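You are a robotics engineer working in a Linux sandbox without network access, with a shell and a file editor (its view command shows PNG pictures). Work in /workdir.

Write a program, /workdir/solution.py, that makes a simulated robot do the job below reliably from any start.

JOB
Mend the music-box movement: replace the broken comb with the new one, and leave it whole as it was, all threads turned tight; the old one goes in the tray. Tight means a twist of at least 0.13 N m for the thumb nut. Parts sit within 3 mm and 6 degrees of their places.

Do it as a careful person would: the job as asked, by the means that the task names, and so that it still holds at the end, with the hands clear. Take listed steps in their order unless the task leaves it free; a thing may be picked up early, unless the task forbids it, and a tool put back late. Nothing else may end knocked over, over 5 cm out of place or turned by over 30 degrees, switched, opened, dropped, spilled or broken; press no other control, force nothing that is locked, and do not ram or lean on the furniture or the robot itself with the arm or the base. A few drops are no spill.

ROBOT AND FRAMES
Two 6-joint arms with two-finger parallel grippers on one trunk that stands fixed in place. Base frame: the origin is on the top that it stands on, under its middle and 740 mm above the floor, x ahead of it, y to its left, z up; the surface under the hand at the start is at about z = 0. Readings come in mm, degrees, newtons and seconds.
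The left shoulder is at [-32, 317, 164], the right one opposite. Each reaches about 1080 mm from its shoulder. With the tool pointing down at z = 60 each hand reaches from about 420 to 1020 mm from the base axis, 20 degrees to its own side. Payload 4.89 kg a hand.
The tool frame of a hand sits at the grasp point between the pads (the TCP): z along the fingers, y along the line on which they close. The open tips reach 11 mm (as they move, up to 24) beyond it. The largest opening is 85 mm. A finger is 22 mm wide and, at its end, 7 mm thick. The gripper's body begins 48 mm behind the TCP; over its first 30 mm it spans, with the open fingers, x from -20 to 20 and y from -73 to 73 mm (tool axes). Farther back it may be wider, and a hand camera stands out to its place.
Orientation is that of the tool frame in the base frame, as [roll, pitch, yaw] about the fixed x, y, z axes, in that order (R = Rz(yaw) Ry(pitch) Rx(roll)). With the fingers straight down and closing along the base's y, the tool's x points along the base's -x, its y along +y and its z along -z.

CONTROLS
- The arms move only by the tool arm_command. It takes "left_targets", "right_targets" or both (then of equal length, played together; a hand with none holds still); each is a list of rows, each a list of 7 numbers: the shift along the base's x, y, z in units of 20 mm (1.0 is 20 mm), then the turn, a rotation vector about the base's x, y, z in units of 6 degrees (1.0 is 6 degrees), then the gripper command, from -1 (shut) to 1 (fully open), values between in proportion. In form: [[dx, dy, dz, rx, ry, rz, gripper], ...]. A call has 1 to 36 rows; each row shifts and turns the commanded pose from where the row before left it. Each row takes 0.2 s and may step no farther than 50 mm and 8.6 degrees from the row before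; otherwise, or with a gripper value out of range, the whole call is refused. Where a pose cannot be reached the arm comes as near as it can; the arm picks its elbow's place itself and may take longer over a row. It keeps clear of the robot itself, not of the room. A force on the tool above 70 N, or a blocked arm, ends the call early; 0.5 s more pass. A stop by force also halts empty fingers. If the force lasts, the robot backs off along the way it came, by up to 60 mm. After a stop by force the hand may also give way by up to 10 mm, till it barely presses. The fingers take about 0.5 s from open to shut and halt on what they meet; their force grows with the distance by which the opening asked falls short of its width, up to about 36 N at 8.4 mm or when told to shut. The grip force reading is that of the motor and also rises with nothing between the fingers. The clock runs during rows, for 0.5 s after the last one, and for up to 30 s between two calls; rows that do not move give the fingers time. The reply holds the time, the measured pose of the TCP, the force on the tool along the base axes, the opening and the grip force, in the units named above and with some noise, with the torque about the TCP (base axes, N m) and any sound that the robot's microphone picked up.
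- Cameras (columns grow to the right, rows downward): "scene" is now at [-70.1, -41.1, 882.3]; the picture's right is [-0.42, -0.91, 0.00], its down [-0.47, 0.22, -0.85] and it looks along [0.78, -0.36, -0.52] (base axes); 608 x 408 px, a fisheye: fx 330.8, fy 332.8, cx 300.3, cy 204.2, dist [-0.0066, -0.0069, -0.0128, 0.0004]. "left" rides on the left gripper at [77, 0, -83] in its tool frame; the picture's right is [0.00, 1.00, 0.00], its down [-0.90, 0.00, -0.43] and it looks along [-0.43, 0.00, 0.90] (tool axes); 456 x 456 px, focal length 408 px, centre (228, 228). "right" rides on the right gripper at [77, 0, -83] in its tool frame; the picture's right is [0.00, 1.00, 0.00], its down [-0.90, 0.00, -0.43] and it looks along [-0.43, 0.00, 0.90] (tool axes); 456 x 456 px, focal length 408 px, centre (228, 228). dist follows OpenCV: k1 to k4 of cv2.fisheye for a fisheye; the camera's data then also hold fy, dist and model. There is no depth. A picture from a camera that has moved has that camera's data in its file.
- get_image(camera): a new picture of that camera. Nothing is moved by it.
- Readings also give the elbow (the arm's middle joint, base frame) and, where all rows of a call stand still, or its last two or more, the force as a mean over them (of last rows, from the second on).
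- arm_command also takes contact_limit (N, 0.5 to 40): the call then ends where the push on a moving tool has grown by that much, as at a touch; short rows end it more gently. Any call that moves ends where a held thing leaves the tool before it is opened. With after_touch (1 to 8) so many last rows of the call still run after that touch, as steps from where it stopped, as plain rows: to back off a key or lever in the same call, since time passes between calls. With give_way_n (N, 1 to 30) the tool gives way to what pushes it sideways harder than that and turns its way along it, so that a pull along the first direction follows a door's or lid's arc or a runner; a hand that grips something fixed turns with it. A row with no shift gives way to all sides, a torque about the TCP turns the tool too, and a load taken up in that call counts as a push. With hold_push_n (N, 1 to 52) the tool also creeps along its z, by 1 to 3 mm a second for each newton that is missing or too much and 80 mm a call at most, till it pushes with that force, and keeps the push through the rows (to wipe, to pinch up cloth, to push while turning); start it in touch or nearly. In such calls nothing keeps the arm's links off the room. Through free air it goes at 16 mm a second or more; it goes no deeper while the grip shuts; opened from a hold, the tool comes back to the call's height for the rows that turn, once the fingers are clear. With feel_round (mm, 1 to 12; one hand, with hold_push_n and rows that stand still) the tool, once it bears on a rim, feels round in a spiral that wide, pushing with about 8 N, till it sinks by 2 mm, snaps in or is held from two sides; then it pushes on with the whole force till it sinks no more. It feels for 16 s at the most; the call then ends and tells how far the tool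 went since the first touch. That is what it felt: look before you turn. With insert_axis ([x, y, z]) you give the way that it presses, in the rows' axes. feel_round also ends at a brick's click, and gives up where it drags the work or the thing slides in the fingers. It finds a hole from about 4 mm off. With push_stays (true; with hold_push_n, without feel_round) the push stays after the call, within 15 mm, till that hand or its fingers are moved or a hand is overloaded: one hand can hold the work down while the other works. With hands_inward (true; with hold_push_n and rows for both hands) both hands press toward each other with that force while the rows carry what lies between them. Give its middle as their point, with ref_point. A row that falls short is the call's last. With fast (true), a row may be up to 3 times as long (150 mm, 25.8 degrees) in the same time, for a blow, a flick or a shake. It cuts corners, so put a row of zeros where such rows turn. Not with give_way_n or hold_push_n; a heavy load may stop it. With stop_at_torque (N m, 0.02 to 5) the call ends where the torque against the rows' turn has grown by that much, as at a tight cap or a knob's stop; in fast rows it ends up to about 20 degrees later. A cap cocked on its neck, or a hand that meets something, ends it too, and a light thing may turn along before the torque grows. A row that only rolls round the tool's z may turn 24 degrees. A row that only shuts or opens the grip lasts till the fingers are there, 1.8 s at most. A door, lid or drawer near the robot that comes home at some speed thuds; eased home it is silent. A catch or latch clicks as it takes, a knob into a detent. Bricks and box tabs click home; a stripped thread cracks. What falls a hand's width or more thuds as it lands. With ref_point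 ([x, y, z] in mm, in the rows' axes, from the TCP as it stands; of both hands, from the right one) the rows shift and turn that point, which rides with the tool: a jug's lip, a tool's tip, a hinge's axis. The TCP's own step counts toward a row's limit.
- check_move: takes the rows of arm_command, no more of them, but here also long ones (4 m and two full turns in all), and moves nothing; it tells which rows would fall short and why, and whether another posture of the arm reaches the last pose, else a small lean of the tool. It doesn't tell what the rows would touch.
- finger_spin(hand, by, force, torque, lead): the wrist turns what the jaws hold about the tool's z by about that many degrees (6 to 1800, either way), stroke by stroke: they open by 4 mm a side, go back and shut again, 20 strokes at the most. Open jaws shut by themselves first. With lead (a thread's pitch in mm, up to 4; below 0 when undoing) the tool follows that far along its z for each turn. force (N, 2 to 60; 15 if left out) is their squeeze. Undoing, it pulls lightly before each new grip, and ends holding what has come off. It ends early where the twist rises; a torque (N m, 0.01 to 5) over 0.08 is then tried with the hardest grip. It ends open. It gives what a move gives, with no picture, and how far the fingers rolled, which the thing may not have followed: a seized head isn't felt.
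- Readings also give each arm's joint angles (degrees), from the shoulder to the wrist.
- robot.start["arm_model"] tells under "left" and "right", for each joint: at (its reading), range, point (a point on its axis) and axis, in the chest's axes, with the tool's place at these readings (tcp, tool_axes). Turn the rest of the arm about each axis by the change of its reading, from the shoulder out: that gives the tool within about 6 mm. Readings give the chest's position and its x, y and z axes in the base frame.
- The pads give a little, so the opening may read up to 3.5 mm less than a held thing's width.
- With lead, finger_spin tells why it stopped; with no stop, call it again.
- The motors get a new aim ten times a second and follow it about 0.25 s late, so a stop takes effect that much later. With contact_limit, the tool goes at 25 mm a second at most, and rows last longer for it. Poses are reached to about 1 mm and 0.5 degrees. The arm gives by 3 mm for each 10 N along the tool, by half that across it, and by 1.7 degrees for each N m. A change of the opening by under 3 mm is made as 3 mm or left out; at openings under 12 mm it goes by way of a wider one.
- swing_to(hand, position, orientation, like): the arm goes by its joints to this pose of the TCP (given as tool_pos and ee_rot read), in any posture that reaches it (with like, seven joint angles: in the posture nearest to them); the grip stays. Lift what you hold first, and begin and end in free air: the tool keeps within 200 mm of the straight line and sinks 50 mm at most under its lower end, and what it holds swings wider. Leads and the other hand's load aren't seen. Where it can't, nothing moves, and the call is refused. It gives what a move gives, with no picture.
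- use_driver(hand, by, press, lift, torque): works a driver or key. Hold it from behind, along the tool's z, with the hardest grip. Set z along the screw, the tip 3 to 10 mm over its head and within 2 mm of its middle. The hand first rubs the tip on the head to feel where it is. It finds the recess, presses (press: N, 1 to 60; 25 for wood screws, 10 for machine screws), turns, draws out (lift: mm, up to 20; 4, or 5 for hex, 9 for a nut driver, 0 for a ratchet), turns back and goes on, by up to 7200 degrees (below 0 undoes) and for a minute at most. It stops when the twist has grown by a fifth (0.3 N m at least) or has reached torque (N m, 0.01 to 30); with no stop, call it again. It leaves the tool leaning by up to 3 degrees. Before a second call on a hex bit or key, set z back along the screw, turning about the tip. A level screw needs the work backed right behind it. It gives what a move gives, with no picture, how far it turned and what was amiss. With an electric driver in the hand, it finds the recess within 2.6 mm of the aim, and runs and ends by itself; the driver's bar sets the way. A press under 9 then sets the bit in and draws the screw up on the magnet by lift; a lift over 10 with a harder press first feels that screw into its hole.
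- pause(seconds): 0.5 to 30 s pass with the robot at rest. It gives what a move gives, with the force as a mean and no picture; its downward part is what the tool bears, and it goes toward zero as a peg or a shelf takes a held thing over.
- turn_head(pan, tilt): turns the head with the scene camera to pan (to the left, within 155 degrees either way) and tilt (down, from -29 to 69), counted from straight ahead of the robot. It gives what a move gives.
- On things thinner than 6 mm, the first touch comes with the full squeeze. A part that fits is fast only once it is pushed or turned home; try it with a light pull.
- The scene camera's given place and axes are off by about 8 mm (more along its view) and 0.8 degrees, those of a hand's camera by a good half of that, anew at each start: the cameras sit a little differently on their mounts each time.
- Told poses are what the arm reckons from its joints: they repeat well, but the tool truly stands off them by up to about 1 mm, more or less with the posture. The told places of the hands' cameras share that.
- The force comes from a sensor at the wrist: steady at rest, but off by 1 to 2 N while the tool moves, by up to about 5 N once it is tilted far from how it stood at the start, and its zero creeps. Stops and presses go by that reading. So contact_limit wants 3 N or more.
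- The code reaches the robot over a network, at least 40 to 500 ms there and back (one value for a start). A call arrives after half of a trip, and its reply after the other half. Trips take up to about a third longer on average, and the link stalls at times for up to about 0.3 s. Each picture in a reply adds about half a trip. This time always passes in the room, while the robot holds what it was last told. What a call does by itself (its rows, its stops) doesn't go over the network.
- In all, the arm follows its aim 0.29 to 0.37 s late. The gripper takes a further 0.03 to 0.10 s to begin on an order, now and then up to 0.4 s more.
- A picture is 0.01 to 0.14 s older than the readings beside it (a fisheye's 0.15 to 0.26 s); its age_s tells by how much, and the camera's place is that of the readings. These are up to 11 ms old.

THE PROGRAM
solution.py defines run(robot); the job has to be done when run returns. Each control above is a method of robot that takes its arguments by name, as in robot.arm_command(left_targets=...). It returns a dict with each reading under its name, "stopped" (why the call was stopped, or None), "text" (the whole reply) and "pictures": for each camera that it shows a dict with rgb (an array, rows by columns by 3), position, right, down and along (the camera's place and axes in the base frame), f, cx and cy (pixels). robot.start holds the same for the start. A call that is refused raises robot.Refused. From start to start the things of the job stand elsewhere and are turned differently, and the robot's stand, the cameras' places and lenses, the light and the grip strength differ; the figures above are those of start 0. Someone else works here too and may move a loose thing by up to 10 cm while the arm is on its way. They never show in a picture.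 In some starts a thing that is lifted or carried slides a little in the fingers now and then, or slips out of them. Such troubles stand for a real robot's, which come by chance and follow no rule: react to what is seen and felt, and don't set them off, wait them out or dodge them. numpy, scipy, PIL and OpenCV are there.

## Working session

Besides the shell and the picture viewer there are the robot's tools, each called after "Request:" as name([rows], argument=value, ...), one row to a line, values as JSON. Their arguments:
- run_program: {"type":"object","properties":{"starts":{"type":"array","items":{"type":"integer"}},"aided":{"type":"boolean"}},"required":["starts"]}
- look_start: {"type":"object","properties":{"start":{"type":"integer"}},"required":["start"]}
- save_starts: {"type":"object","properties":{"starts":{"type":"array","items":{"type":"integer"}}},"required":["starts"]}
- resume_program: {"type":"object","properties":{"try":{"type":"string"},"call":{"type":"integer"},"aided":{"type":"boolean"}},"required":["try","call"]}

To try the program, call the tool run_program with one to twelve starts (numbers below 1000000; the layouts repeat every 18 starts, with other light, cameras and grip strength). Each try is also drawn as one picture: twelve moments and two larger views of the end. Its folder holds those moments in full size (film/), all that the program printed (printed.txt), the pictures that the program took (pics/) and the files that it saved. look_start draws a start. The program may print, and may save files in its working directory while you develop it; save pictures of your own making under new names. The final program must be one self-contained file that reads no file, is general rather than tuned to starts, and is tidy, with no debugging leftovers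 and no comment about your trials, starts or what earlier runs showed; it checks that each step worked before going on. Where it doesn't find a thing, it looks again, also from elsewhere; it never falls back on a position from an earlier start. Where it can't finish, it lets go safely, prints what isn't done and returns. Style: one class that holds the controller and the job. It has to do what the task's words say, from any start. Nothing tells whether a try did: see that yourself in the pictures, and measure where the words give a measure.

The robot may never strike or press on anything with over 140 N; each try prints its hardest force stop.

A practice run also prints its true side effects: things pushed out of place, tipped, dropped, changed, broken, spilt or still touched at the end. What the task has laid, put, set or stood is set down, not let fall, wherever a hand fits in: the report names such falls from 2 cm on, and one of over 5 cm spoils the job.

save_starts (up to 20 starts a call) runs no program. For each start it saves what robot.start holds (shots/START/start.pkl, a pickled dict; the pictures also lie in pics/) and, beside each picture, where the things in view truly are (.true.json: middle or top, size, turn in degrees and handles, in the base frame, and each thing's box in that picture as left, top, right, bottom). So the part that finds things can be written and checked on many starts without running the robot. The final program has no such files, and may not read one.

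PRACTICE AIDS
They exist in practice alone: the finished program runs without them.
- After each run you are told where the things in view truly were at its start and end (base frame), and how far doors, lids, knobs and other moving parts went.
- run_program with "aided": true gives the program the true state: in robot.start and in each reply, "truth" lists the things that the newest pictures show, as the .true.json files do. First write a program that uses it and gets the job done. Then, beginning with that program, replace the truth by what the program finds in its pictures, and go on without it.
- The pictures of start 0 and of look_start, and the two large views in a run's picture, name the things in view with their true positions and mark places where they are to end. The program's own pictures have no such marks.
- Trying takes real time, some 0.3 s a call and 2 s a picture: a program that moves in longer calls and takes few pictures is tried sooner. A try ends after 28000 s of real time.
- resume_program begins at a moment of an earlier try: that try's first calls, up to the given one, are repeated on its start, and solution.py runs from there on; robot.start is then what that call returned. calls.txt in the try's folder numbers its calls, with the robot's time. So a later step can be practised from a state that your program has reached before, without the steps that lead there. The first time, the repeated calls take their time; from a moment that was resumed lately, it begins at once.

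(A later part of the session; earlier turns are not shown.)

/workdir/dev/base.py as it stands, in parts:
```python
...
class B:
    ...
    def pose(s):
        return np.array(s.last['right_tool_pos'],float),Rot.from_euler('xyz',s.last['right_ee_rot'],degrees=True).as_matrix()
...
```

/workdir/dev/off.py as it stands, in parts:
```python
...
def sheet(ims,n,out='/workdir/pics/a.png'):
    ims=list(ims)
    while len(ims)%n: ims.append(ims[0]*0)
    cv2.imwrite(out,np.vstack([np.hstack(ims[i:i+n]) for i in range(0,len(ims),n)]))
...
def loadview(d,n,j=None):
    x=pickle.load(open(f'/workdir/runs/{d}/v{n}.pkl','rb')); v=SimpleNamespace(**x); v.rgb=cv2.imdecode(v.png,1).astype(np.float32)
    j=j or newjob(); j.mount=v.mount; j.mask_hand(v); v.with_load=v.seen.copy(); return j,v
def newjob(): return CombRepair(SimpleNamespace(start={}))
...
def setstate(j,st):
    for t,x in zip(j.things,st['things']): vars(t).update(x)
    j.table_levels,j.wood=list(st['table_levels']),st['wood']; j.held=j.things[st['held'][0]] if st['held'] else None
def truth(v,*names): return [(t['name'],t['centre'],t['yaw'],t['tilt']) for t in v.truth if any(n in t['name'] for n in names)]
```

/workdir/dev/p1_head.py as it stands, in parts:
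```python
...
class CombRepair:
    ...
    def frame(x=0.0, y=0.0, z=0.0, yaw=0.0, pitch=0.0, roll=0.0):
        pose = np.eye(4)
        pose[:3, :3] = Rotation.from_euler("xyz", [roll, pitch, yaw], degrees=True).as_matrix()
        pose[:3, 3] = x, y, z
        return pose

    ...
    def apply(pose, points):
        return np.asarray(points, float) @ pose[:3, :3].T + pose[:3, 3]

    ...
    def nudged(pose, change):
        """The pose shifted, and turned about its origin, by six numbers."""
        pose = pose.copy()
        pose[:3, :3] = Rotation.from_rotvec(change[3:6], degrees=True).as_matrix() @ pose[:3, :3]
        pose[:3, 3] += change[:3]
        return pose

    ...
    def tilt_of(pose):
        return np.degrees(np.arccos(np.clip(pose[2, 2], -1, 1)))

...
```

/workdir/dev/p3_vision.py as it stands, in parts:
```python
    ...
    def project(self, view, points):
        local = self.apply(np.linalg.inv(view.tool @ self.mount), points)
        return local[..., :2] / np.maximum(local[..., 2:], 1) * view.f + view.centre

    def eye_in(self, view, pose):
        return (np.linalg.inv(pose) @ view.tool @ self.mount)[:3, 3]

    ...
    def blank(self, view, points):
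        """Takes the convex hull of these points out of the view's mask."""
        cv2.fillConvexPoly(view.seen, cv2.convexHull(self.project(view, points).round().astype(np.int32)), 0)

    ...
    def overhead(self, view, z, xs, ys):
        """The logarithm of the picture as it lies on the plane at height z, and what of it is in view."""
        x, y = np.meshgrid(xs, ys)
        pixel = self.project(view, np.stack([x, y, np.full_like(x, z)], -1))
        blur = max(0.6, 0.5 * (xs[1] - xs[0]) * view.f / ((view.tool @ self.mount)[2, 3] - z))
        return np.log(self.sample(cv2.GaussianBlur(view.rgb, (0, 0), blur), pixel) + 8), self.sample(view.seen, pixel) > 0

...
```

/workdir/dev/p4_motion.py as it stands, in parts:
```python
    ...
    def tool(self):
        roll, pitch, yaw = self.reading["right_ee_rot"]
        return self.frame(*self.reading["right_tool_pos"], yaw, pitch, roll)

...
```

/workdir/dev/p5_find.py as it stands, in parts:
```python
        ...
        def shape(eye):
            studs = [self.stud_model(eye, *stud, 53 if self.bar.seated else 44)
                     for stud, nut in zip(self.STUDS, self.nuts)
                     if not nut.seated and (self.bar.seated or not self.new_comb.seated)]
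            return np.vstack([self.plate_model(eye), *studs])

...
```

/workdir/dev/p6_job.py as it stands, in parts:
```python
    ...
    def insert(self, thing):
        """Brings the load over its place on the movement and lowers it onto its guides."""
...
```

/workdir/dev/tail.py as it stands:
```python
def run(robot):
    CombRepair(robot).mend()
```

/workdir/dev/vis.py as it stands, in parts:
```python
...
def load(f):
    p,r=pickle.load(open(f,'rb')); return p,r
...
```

```bash
cd /workdir/dev; for d in ../runs/017_start*; do echo "${d:12} $(grep 'SCENE\|REGRIP' $d/log.txt | sed -E 's/SCENE thumb nut /| /; s/REGRIP tilt [0-9]+ //; s/opening /o/; s/\.0//g; s/, /,/g' | tr '\n' ' ')"; done | cut -c1-420
```

```text
start0 | ([586,-447,57],143) left -0.7 o19.2 REGRIP trouble the thumb nut slipped out of the fingers left 0 o18.4 REGRIP trouble the thumb nut slipped out of the fingers left 1.1 o14 | ([590,-452,54],47) left 0.7 o21.6 | None 
start1 | None 
start10 | ([363,-564,8],180) left 0.6 o21.1 | ([342,-522,8],180) left -1 o22 | ([467,-491,53],7) left 2.4 o22 | ([490,-491,55],90) left -0.1 o22.9 | None 
start12 | ([626,-363,55],90) left -0.5 o23.8 | ([506,-376,11],90) left -0.9 o23.8 | ([824,-354,11],90) left -0.8 o23.1 | None 
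start13 | ([608,-438,38],93) left -1.2 o22.8 | ([564,-416,8],180) left -0.3 o22.1 | ([647,-416,61],180) left 1 o21.1 | ([648,-419,61],180) left -0.4 o22.1 | ([474,-367,11],90) left -0.3 o23.8 REGRIP trouble the thumb nut slipped out of the fingers left -0.3 o22.1 
start3 | ([698,-422,10],52) left 0.5 o21.6 | ([726,-335,52],180) left -1.2 o21.2 | ([701,-332,55],90) left 0.6 o23.9 | ([712,-332,54],48) left 1.7 o12.4 | ([787,-424,11],90) left -0.2 o0 left -0.5 o21.6 
start4 | ([601,-417,33],160) left -0.7 o21.7 | ([575,-455,11],90) left -0.2 o16.1 | ([640,-384,55],90) left 0 o23.1 | None 
start5 | ([580,-258,8],180) left -0.4 o21.1 | ([700,-304,54],47) left 1.9 o21.6 | ([720,-319,56],150) left -0.3 o22.1 | ([680,-297,52],180) left 0.4 o21.1 | ([683,-298,55],90) left -0.1 o21.6 
start7 | ([558,-462,10],47) left 0.9 o12.5 | ([643,-461,8],0) left 1.3 o21.1 | ([622,-357,52],0) left 0 o22.1 | ([635,-392,64],90) left -0.8 o23.8 | None 
start8 | ([563,-438,61],0) left -0.6 o21.1 | ([459,-399,11],90) left 0.4 o0 left -0.8 o16.1 | ([555,-420,55],90) left 1.3 o22.3 | None 
```

```bash
cd /workdir/dev && cat >> off.py <<'EOF'
def scenes(b):
    out=[]
    for f in sorted(glob.glob(f'/workdir/runs/{b}_start*/scenes.pkl')):
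        for k,s in enumerate(pickle.load(open(f,'rb'))): out.append(SimpleNamespace(d=f.split('/')[-2],k=k,**s))
    return out
def scene_job(s,ns):
    j=newjob(); V=[loadview(s.d,n,j)[1] for n in ns]; setstate(j,V[0].state)
    f=sorted(glob.glob(f'/workdir/runs/{s.d}/state*_*.pkl'))[-1]; j.heights=cv2.imdecode(pickle.load(open(f,'rb'))['heights'],0).astype(np.float32)
    return j,V,j.things[s.thing]
EOF
python3 - <<'EOF'
import sys; sys.path.insert(0,'/workdir/dev')
from off import *
S=[s for s in scenes('017') if s.truth and s.truth['centre'][2]>20]; print(len(S)); ims=[]
for s in [S[i] for i in (0,3,4,5,6,10,12,13,15,18,20,21)]:
    j,V,th=scene_job(s,s.near)
    for v in V:
        c=j.project(v,np.array(s.truth['centre'],float)); im=cv2.resize(v.rgb[:,:,::-1].astype(np.uint8),None,fx=2,fy=2,interpolation=cv2.INTER_CUBIC)
        im=cv2.getRectSubPix(im,(250,220),tuple(float(x) for x in (c+.5)*2)); cv2.putText(im,f"{s.d[4:]}.{s.k} {s.truth['tilt']}",(3,14),0,.45,(255,255,255)); ims.append(im)
sheet(ims,6)
EOF
```

```text
21Traceback (most recent call last):
  File "<stdin>", line 4, in <module>
IndexError: list index out of range
```

View /workdir/pics/a.png

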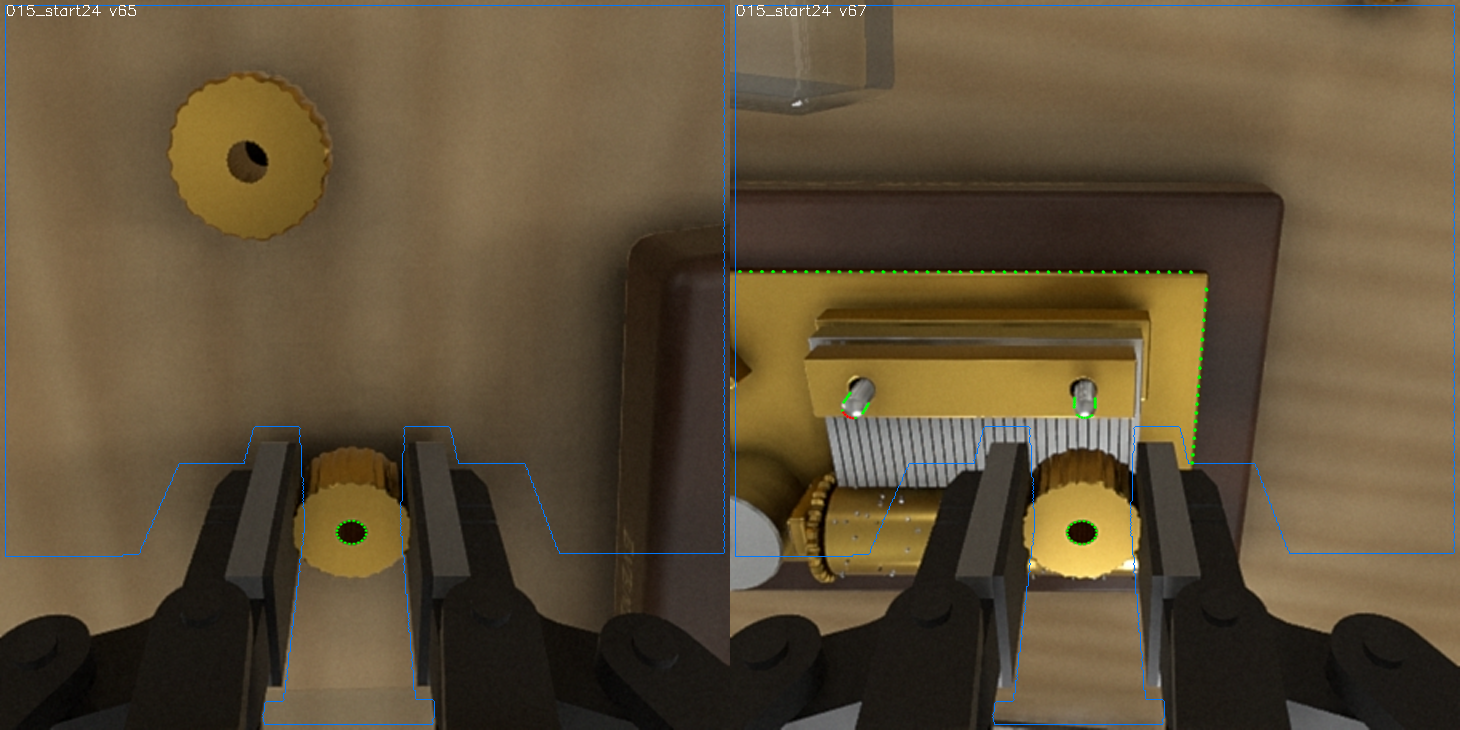

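```bash
cd /workdir/dev && python3 - <<'EOF'
import sys; sys.path.insert(0,'/workdir/dev')
from off import *
S=[s for s in scenes('017') if s.truth and s.truth['centre'][2]>20]; print(len(S)); ims=[]
for s in [S[i] for i in (0,3,4,5,6,10,12,13,15,18)]:
    j,V,th=scene_job(s,s.near)
    for v in V:
        c=j.project(v,np.array(s.truth['centre'],float)); im=cv2.resize(v.rgb[:,:,::-1].astype(np.uint8),None,fx=2,fy=2,interpolation=cv2.INTER_CUBIC)
        im=cv2.getRectSubPix(im,(240,200),tuple(float(x) for x in (c+.5)*2)); cv2.putText(im,f"{s.d[4:]}.{s.k} {s.truth['tilt']}",(3,14),0,.45,(255,255,255)); ims.append(im)
sheet(ims,6)
EOF
```

```text
21
```

View /workdir/pics/a.png

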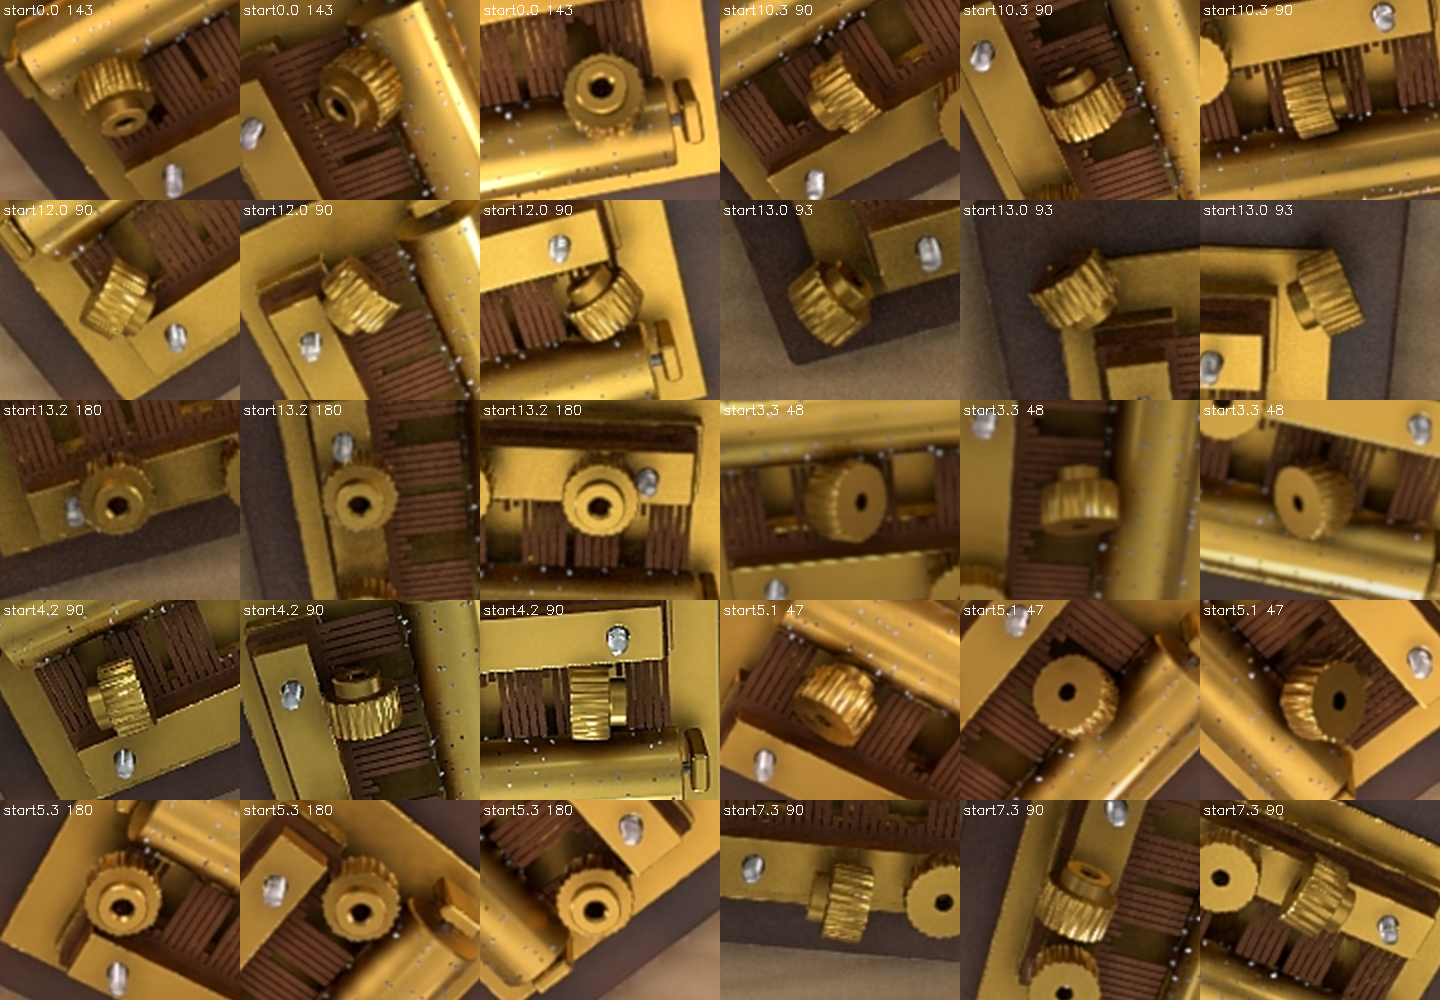

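```bash
cd /workdir/dev && cat > t27.py <<'EOF'
from off import *
def seek(self, views, shape, poses, middle, radius, cell):
    level=middle[2]
    models=[[shape(self.eye_in(v,p)) for v in views] for p in poses]
    size=max(np.linalg.norm(self.apply(p,m[0][:,:3])-middle,axis=1).max() for p,m in zip(poses,models))*1.25
    half=int(size/cell)+2
    ticks=np.arange(-half-int(radius/cell),half+int(radius/cell)+1)*cell
    colours=np.unique(np.vstack([m for ms in models for m in ms])[:,9:12],axis=0)
    F=[]
    for v in views:
        image,seen=self.overhead(v,level,middle[0]+ticks,middle[1]+ticks)
        seen=cv2.erode(seen.astype(np.uint8),np.ones((3,3))); image=cv2.GaussianBlur(image,(0,0),BLUR)
        slopes=np.stack([cv2.Sobel(image,cv2.CV_32F,*o)/-8 for o in ((1,0),(0,1))],2)
        f=[slopes@c.astype(np.float32) for c in colours]
        F.append([x*seen[...,None]/(np.linalg.norm(x,axis=2,keepdims=True)+EPS) for x in f])
    out=[]; inner=ticks[half:-half]
    for p,ms in zip(poses,models):
        score=0; tot=0
        for v,m,fs in zip(views,ms,F):
            eye=(v.tool@self.mount)[:3,3]
            def flat(x): x=self.apply(p,x)-eye; return (eye+x*(level-eye[2])/x[:,2:])[:,:2]-middle[:2]
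            at=flat(m[:,:3]); along,o=(flat(m[:,:3]+m[:,k:k+3]/10)-at for k in (3,6))
            n=along[:,::-1]*[1,-1]/np.linalg.norm(along,axis=1,keepdims=True); n*=np.sign((n*o).sum(1))[:,None]
            col,row=np.clip((at/cell).round().astype(int).T+half,0,2*half); w=m[:,12]**WP
            for c,f in zip(colours,fs):
                k=(m[:,9:12]==c).all(1)
                if not k.any(): continue
                K=np.zeros((2*half+1,2*half+1,2),np.float32); np.add.at(K,(row[k],col[k]),n[k]*w[k,None]); score=score+cv2.matchTemplate(f,K,cv2.TM_CCORR)
            tot+=w.sum()
        r,c=np.unravel_index(score.argmax(),score.shape)
        out.append((score[r,c]/tot,self.nudged(p,[inner[c],inner[r],0,0,0,0])))
    return out
BLUR,EPS,WP,CELL=1,.04,0,1.0
exec(sys.argv[1] if len(sys.argv)>1 else '')
if __name__=='__main__':
  S=[s for s in scenes('017') if s.truth and s.truth['centre'][2]>20]
  for s in S:
    j,V,th=scene_job(s,s.orbit); t=time.time(); T=np.array(s.truth['centre'])
    for v in V: j.blank(v,j.apply(j.nuts[1].pose,j.nuts[1].solid))
    R=[]
    for z in (10,32,43,54,63):
        mid=np.r_[th.pose[:2,3],z]
        P=[j.frame(*mid,yaw,tilt)@j.frame(z=-10) for tilt in (0,47,90,140,180) for yaw in (range(0,360,24) if tilt%180 else (0,))]
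        R+=seek(j,V,th.shape,P,mid,90,CELL)
    R.sort(key=lambda r:-r[0]); E=[np.linalg.norm(j.apply(p,[0,0,8])-T) for _,p in R]
    good=[i for i,e in enumerate(E) if e<9]; bad=[i for i,e in enumerate(E) if e>=14]
    g=good[0] if good else None
    fit=lambda i:j.fit(V,th.shape,R[i][1],(3,3,5,15,15,15),(8,5,4,3))
    s1=''
    if good: p,q=fit(g); s1=f'good#{g} {R[g][0]:.2f} q{q:.2f} err {np.linalg.norm(j.apply(p,[0,0,8])-T):.1f} tilt {j.tilt_of(p):.0f}'
    print(s.d[4:],s.k,s.truth['tilt'],s1,f'| bad {R[bad[0]][0]:.2f} q{max(fit(i)[1] for i in bad[:3]):.2f} {time.time()-t:.0f}s',flush=True)
EOF
python3 t27.py
```

```text
start0 0 143 good#0 0.64 q0.74 err 2.1 tilt 145 | bad 0.42 q0.36 4s
start0 1 47 good#0 0.76 q0.75 err 2.1 tilt 46 | bad 0.43 q0.33 4s
start10 2 7 good#0 0.74 q0.86 err 1.6 tilt 7 | bad 0.42 q0.30 4s
start10 3 90 good#0 0.60 q0.65 err 2.4 tilt 91 | bad 0.42 q0.28 4s
start12 0 90 good#85 0.30 q0.36 err 7.2 tilt 47 | bad 0.47 q0.29 5s
start13 0 93 good#0 0.51 q0.47 err 2.8 tilt 86 | bad 0.41 q0.45 4s
start13 2 180 good#0 0.60 q0.62 err 2.8 tilt 4 | bad 0.43 q0.38 5s
start13 3 180 good#0 0.64 q0.60 err 3.1 tilt 177 | bad 0.43 q0.35 4s
start3 1 180 good#0 0.62 q0.69 err 1.8 tilt 2 | bad 0.41 q0.30 4s
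start3 2 90 good#0 0.45 q0.61 err 4.1 tilt 87 | bad 0.40 q0.38 4s
start3 3 48 good#0 0.60 q0.67 err 1.8 tilt 53 | bad 0.41 q0.31 4s
start4 0 160 good#0 0.61 q0.57 err 1.3 tilt 99 | bad 0.41 q0.41 5s
start4 2 90 good#0 0.53 q0.70 err 1.5 tilt 92 | bad 0.48 q0.27 4s
start5 1 47 good#0 0.69 q0.70 err 0.4 tilt 47 | bad 0.46 q0.37 4s
start5 2 150 good#0 0.59 q0.69 err 0.3 tilt 154 | bad 0.45 q0.38 4s
start5 3 180 good#0 0.56 q0.60 err 1.8 tilt 3 | bad 0.44 q0.41 5s
start5 4 90 good#1 0.44 q0.65 err 0.5 tilt 87 | bad 0.47 q0.41 4s
start7 2 0 good#0 0.75 q0.83 err 0.7 tilt 2 | bad 0.41 q0.33 4s
start7 3 90 good#0 0.46 q0.55 err 1.2 tilt 89 | bad 0.41 q0.37 4s
start8 0 0 good#0 0.76 q0.83 err 0.6 tilt 2 | bad 0.43 q0.34 4s
start8 2 90 good#0 0.60 q0.77 err 1.0 tilt 93 | bad 0.44 q0.35 4s
```

```bash
cd /workdir/dev && ls && wc -l p?_*.py && cat mk.py && cat p1_*.py
```

```text
base.py
devtail.py
drops.py
ex1.py
ex2.py
ex3.py
ex4.py
ex5.py
ex6.py
ex7.py
ex8.py
fault.py
fit1.pkl
fit1.py
fit2.py
fit2_0.01.pkl
fit2_1.0.pkl
fit3.py
lg.sh
mk.py
mont.py
off.py
old1
old2
old3
ov.py
p1_head.py
p2_models.py
p3_vision.py
p4_motion.py
p5_find.py
p6_job.py
t1.py
t10.py
t11.py
t12.py
t13.py
t14.py
t15.py
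t16.py
t17.py
t18.py
t19.py
t2.py
t20.py
t21.py
t22.py
t23.py
t24.py
t25.py
t26.py
t27.py
t3.py
t4.py
t5.py
t6.py
t7.py
t8.py
t9.py
tail.py
vis.py
  154 p1_head.py
  144 p2_models.py
  161 p3_vision.py
  111 p4_motion.py
  231 p5_find.py
  324 p6_job.py
 1125 total
"""mk.py final | dev [last=N] [state=file] [ex=file]"""
import sys,glob,base64
a=dict(x.split('=') for x in sys.argv[2:])
src=''.join(open(f).read() for f in sorted(glob.glob('/workdir/dev/p[0-9]_*.py')))
if sys.argv[1]=='final': src+=open('/workdir/dev/tail.py').read()
else:
    st=base64.b64encode(open(a['state'],'rb').read()).decode() if 'state' in a else ''
    src+=open('/workdir/dev/devtail.py').read()+f"\nLAST={a.get('last',99)}\nSTATE={st!r}\nEXPERIMENT=None\n"+(open(a['ex']).read() if 'ex' in a else '')
open('/workdir/solution.py','w').write(src); compile(src,'s','exec')
"""Replaces the broken comb of a music-box movement, with the right arm and its hand camera.

Lengths are in mm and angles in degrees; poses are 4 x 4 matrices in the base frame. A part's own
frame lies in the middle of its underside (a comb's: between its holes, with y toward its teeth).
"""
from itertools import product
from types import SimpleNamespace

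import cv2
import numpy as np
from scipy.linalg import eigvalsh
from scipy.ndimage import gaussian_filter1d
from scipy.optimize import least_squares
from scipy.spatial.transform import Rotation


class CombRepair:
    """The controller and the job."""

    # Colour contrasts, as weights on the relative change of red, green and blue across an edge.
    BRIGHT = np.array([0.4, 0.5, 0.1])
    BRASS = np.array([0.3, 0.7, -1.0])
    STEEL = np.array([-0.9, -0.6, 1.6])
    GREY = np.array([-1.2, -0.6, 1.4])
    RED = np.array([1.0, -1.0, 0.0])

    ARM_AXIS = np.array([60.0, -420.0])
    OPEN = 85.0
    STUDS = ((-47.0, -28.0), (7.0, -28.0))
    STUD_TOP = 61.0
    # The movement as blocks (x and y from and to, top): base, plate, comb seat, cylinder, barrel, governor, studs.
    WORKS = ((-100, 100, -70, 70, 22), (-80, 80, -50, 50, 26), (-63, 23, -40, -17, 36), (-73, 37, 9, 31, 46),
             (-65, 30, 13, 27, 52), (42, 74, 8, 40, 48), (49, 67, -34, -16, 36), (50, 66, -30, -20, 56),
             (-49, -45, -30, -26, 61), (5, 9, -30, -26, 61))
    PITCH = 0.8
    TWIST = 0.2
    NUT_RESTS = ((0, 10), (56, 11.3), (90, 11), (180, 6))  # the tilts at which a nut can lie, and its middle's height
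    CELL = 4.0
    SURE = 0.58

    def __init__(self, robot):
        self.robot = robot
        self.reading = robot.start
        self.jaws = self.OPEN
        self.nominal_mount = self.mount = self.frame(77, 0, -83, pitch=-25.5) @ self.frame(yaw=90)
        self.held = None
        self.map_x, self.map_y = np.arange(260, 1000, self.CELL), np.arange(-760, -60, self.CELL)
        self.heights = None
        self.wood = None
        self.table_levels = [0.0]

        def thing(name, shape, xs, ys, height, period, **more):
            """period: the turn after which it looks the same; room: the half sides of what is kept free for it;
            solid: what of it hides other things; levels: the heights at which it may lie."""
            box = self.corners(xs, ys, (0, height))
            values = dict(name=name, shape=shape, box=box, solid=box, blocks=[(*xs, *ys, height)], period=period,
                          room=(xs[1], ys[1]), levels=(0,), pose=None, lost=False, home=None, seated=False, hold=None)
            return SimpleNamespace(**{**values, **more})

        def part(*looks, home, slack, entry, rests, grips, seated=True, **more):
            """home: its place on the movement, with slack all round; entry: how far over it the guides begin;
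            rests: between which heights over it a hand is stopped that has put the part on."""
            return thing(*looks, home=self.frame(*home), slack=slack, entry=entry, rests=rests, grips=grips,
                         grip=grips[0], grasp=None, seated=seated, **more)

        def grip(point, yaw, depth, width, jaws, spare=0, slide=0):
            """The pads close on point, depth beyond the TCP, from jaws to width; where there is little room,
            the hand may stay spare mm higher or slide mm aside."""
            return SimpleNamespace(point=point, yaw=yaw, depth=depth, width=width, jaws=jaws, spare=spare, slide=slide)

        self.movement = thing("movement", self.movement_model, (-100, 100), (-70, 70), 69, 360, blocks=self.WORKS)
        self.tray = thing("tray", self.tray_model, (-63, 63), (-46, 46), 22, 180)
        self.cover = part("dust cover", self.cover_model, (-85, 85), (-55, 55), 78, 180, home=(0, 0, 22), slack=3.2,
                          entry=4, rests=(-3, 2.3), grips=[grip((0, 0, 71), 0, 14.5, 24, 50)],
                          solid=self.corners((-12, 12), (-12, 12), (62, 78)))
        self.nuts = [part("thumb nut", self.nut_model, (-11, 11), (-11, 11), 16, 0, home=(x, y, 53), slack=1.5,
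                          entry=8, rests=(2.5, 6.5), turned=0,
                          grips=[grip((0, 0, 11), 0, 15.5, 22, jaws, 9, 5) for jaws in (36, 28)])
                     for x, y in self.STUDS]
        self.bar = part("clamp bar", self.bar_model, (-40, 40), (-8, 8), 9, 180, home=(-20, -28, 44), slack=2,
                        entry=17, rests=(-3, 10),
                        grips=[grip((0, 0, 4.5), 0, 21.5, 16, 28, 4, 22), grip((0, 0, 4.5), 90, 10.5, 80, 85, 2, 6)])
        self.old_comb, self.new_comb = (
            part(name, shape, (-42, 42), (-11, 34), 8, 360, home=(-20, -28, 36), slack=2, entry=25, rests=(-3, 18),
                 grips=[grip((0, 8, 4), 90, 9, 84, 85, 3, 12)], seated=seated, room=(75, 36), levels=(0, 12))
            for name, shape, seated in (("old comb", self.old_comb_model, True), ("new comb", self.comb_model, False)))
        self.things = [self.movement, self.tray, self.cover, *self.nuts, self.bar, self.old_comb, self.new_comb]

    # ---------------------------------------------------------------- geometry

    @staticmethod
    def frame(x=0.0, y=0.0, z=0.0, yaw=0.0, pitch=0.0, roll=0.0):
        pose = np.eye(4)
        pose[:3, :3] = Rotation.from_euler("xyz", [roll, pitch, yaw], degrees=True).as_matrix()
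        pose[:3, 3] = x, y, z
        return pose

    @classmethod
    def downward(cls, x=0.0, y=0.0, z=0.0, yaw=0.0, lean=0.0):
        """A tool pose with the fingers down; at yaw 0 the camera is on the robot's side."""
        return cls.frame(x, y, z, yaw) @ cls.frame(pitch=180 + lean)

    @staticmethod
    def apply(pose, points):
        return np.asarray(points, float) @ pose[:3, :3].T + pose[:3, 3]

    @staticmethod
    def nudged(pose, change):
        """The pose shifted, and turned about its origin, by six numbers."""
        pose = pose.copy()
        pose[:3, :3] = Rotation.from_rotvec(change[3:6], degrees=True).as_matrix() @ pose[:3, :3]
        pose[:3, 3] += change[:3]
        return pose

    @staticmethod
    def gap(start, end):
        """The shift and the rotation vector from one pose to another, in the base's axes."""
        turn = Rotation.from_matrix(end[:3, :3] @ start[:3, :3].T).as_rotvec(degrees=True)
        return end[:3, 3] - start[:3, 3], turn

    @staticmethod
    def yaw_of(pose):
        return np.degrees(np.arctan2(-pose[0, 1], pose[1, 1]))

    @staticmethod
    def tilt_of(pose):
        return np.degrees(np.arccos(np.clip(pose[2, 2], -1, 1)))

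    @staticmethod
    def at_height(pose, z):
        pose = pose.copy()
        pose[2, 3] = z
        return pose

    @classmethod
    def backed(cls, tool, distance):
        """A tool pose drawn back along the fingers."""
        return tool @ cls.frame(z=-distance)

    @staticmethod
    def corners(xs, ys, zs):
        return np.array([(x, y, z) for x in xs for y in ys for z in zs], float)

    @staticmethod
    def tip_reach(opening):
        """How far the finger tips lie beyond the TCP."""
        return np.interp(opening, [0, 15, 30, 45, 60, 73, 85], [24.7, 24.9, 24.4, 22.7, 19.8, 16.2, 11.6])

    @classmethod
    def finger_tips(cls, width, jaws):
        """Points on what the ends of the fingers sweep as they close from jaws to width."""
        sides = np.linspace(width / 2 + 1, jaws / 2 + 7, 5)
        return cls.corners(np.linspace(-11, 11, 7), np.r_[-sides, sides], [cls.tip_reach(width)])
```

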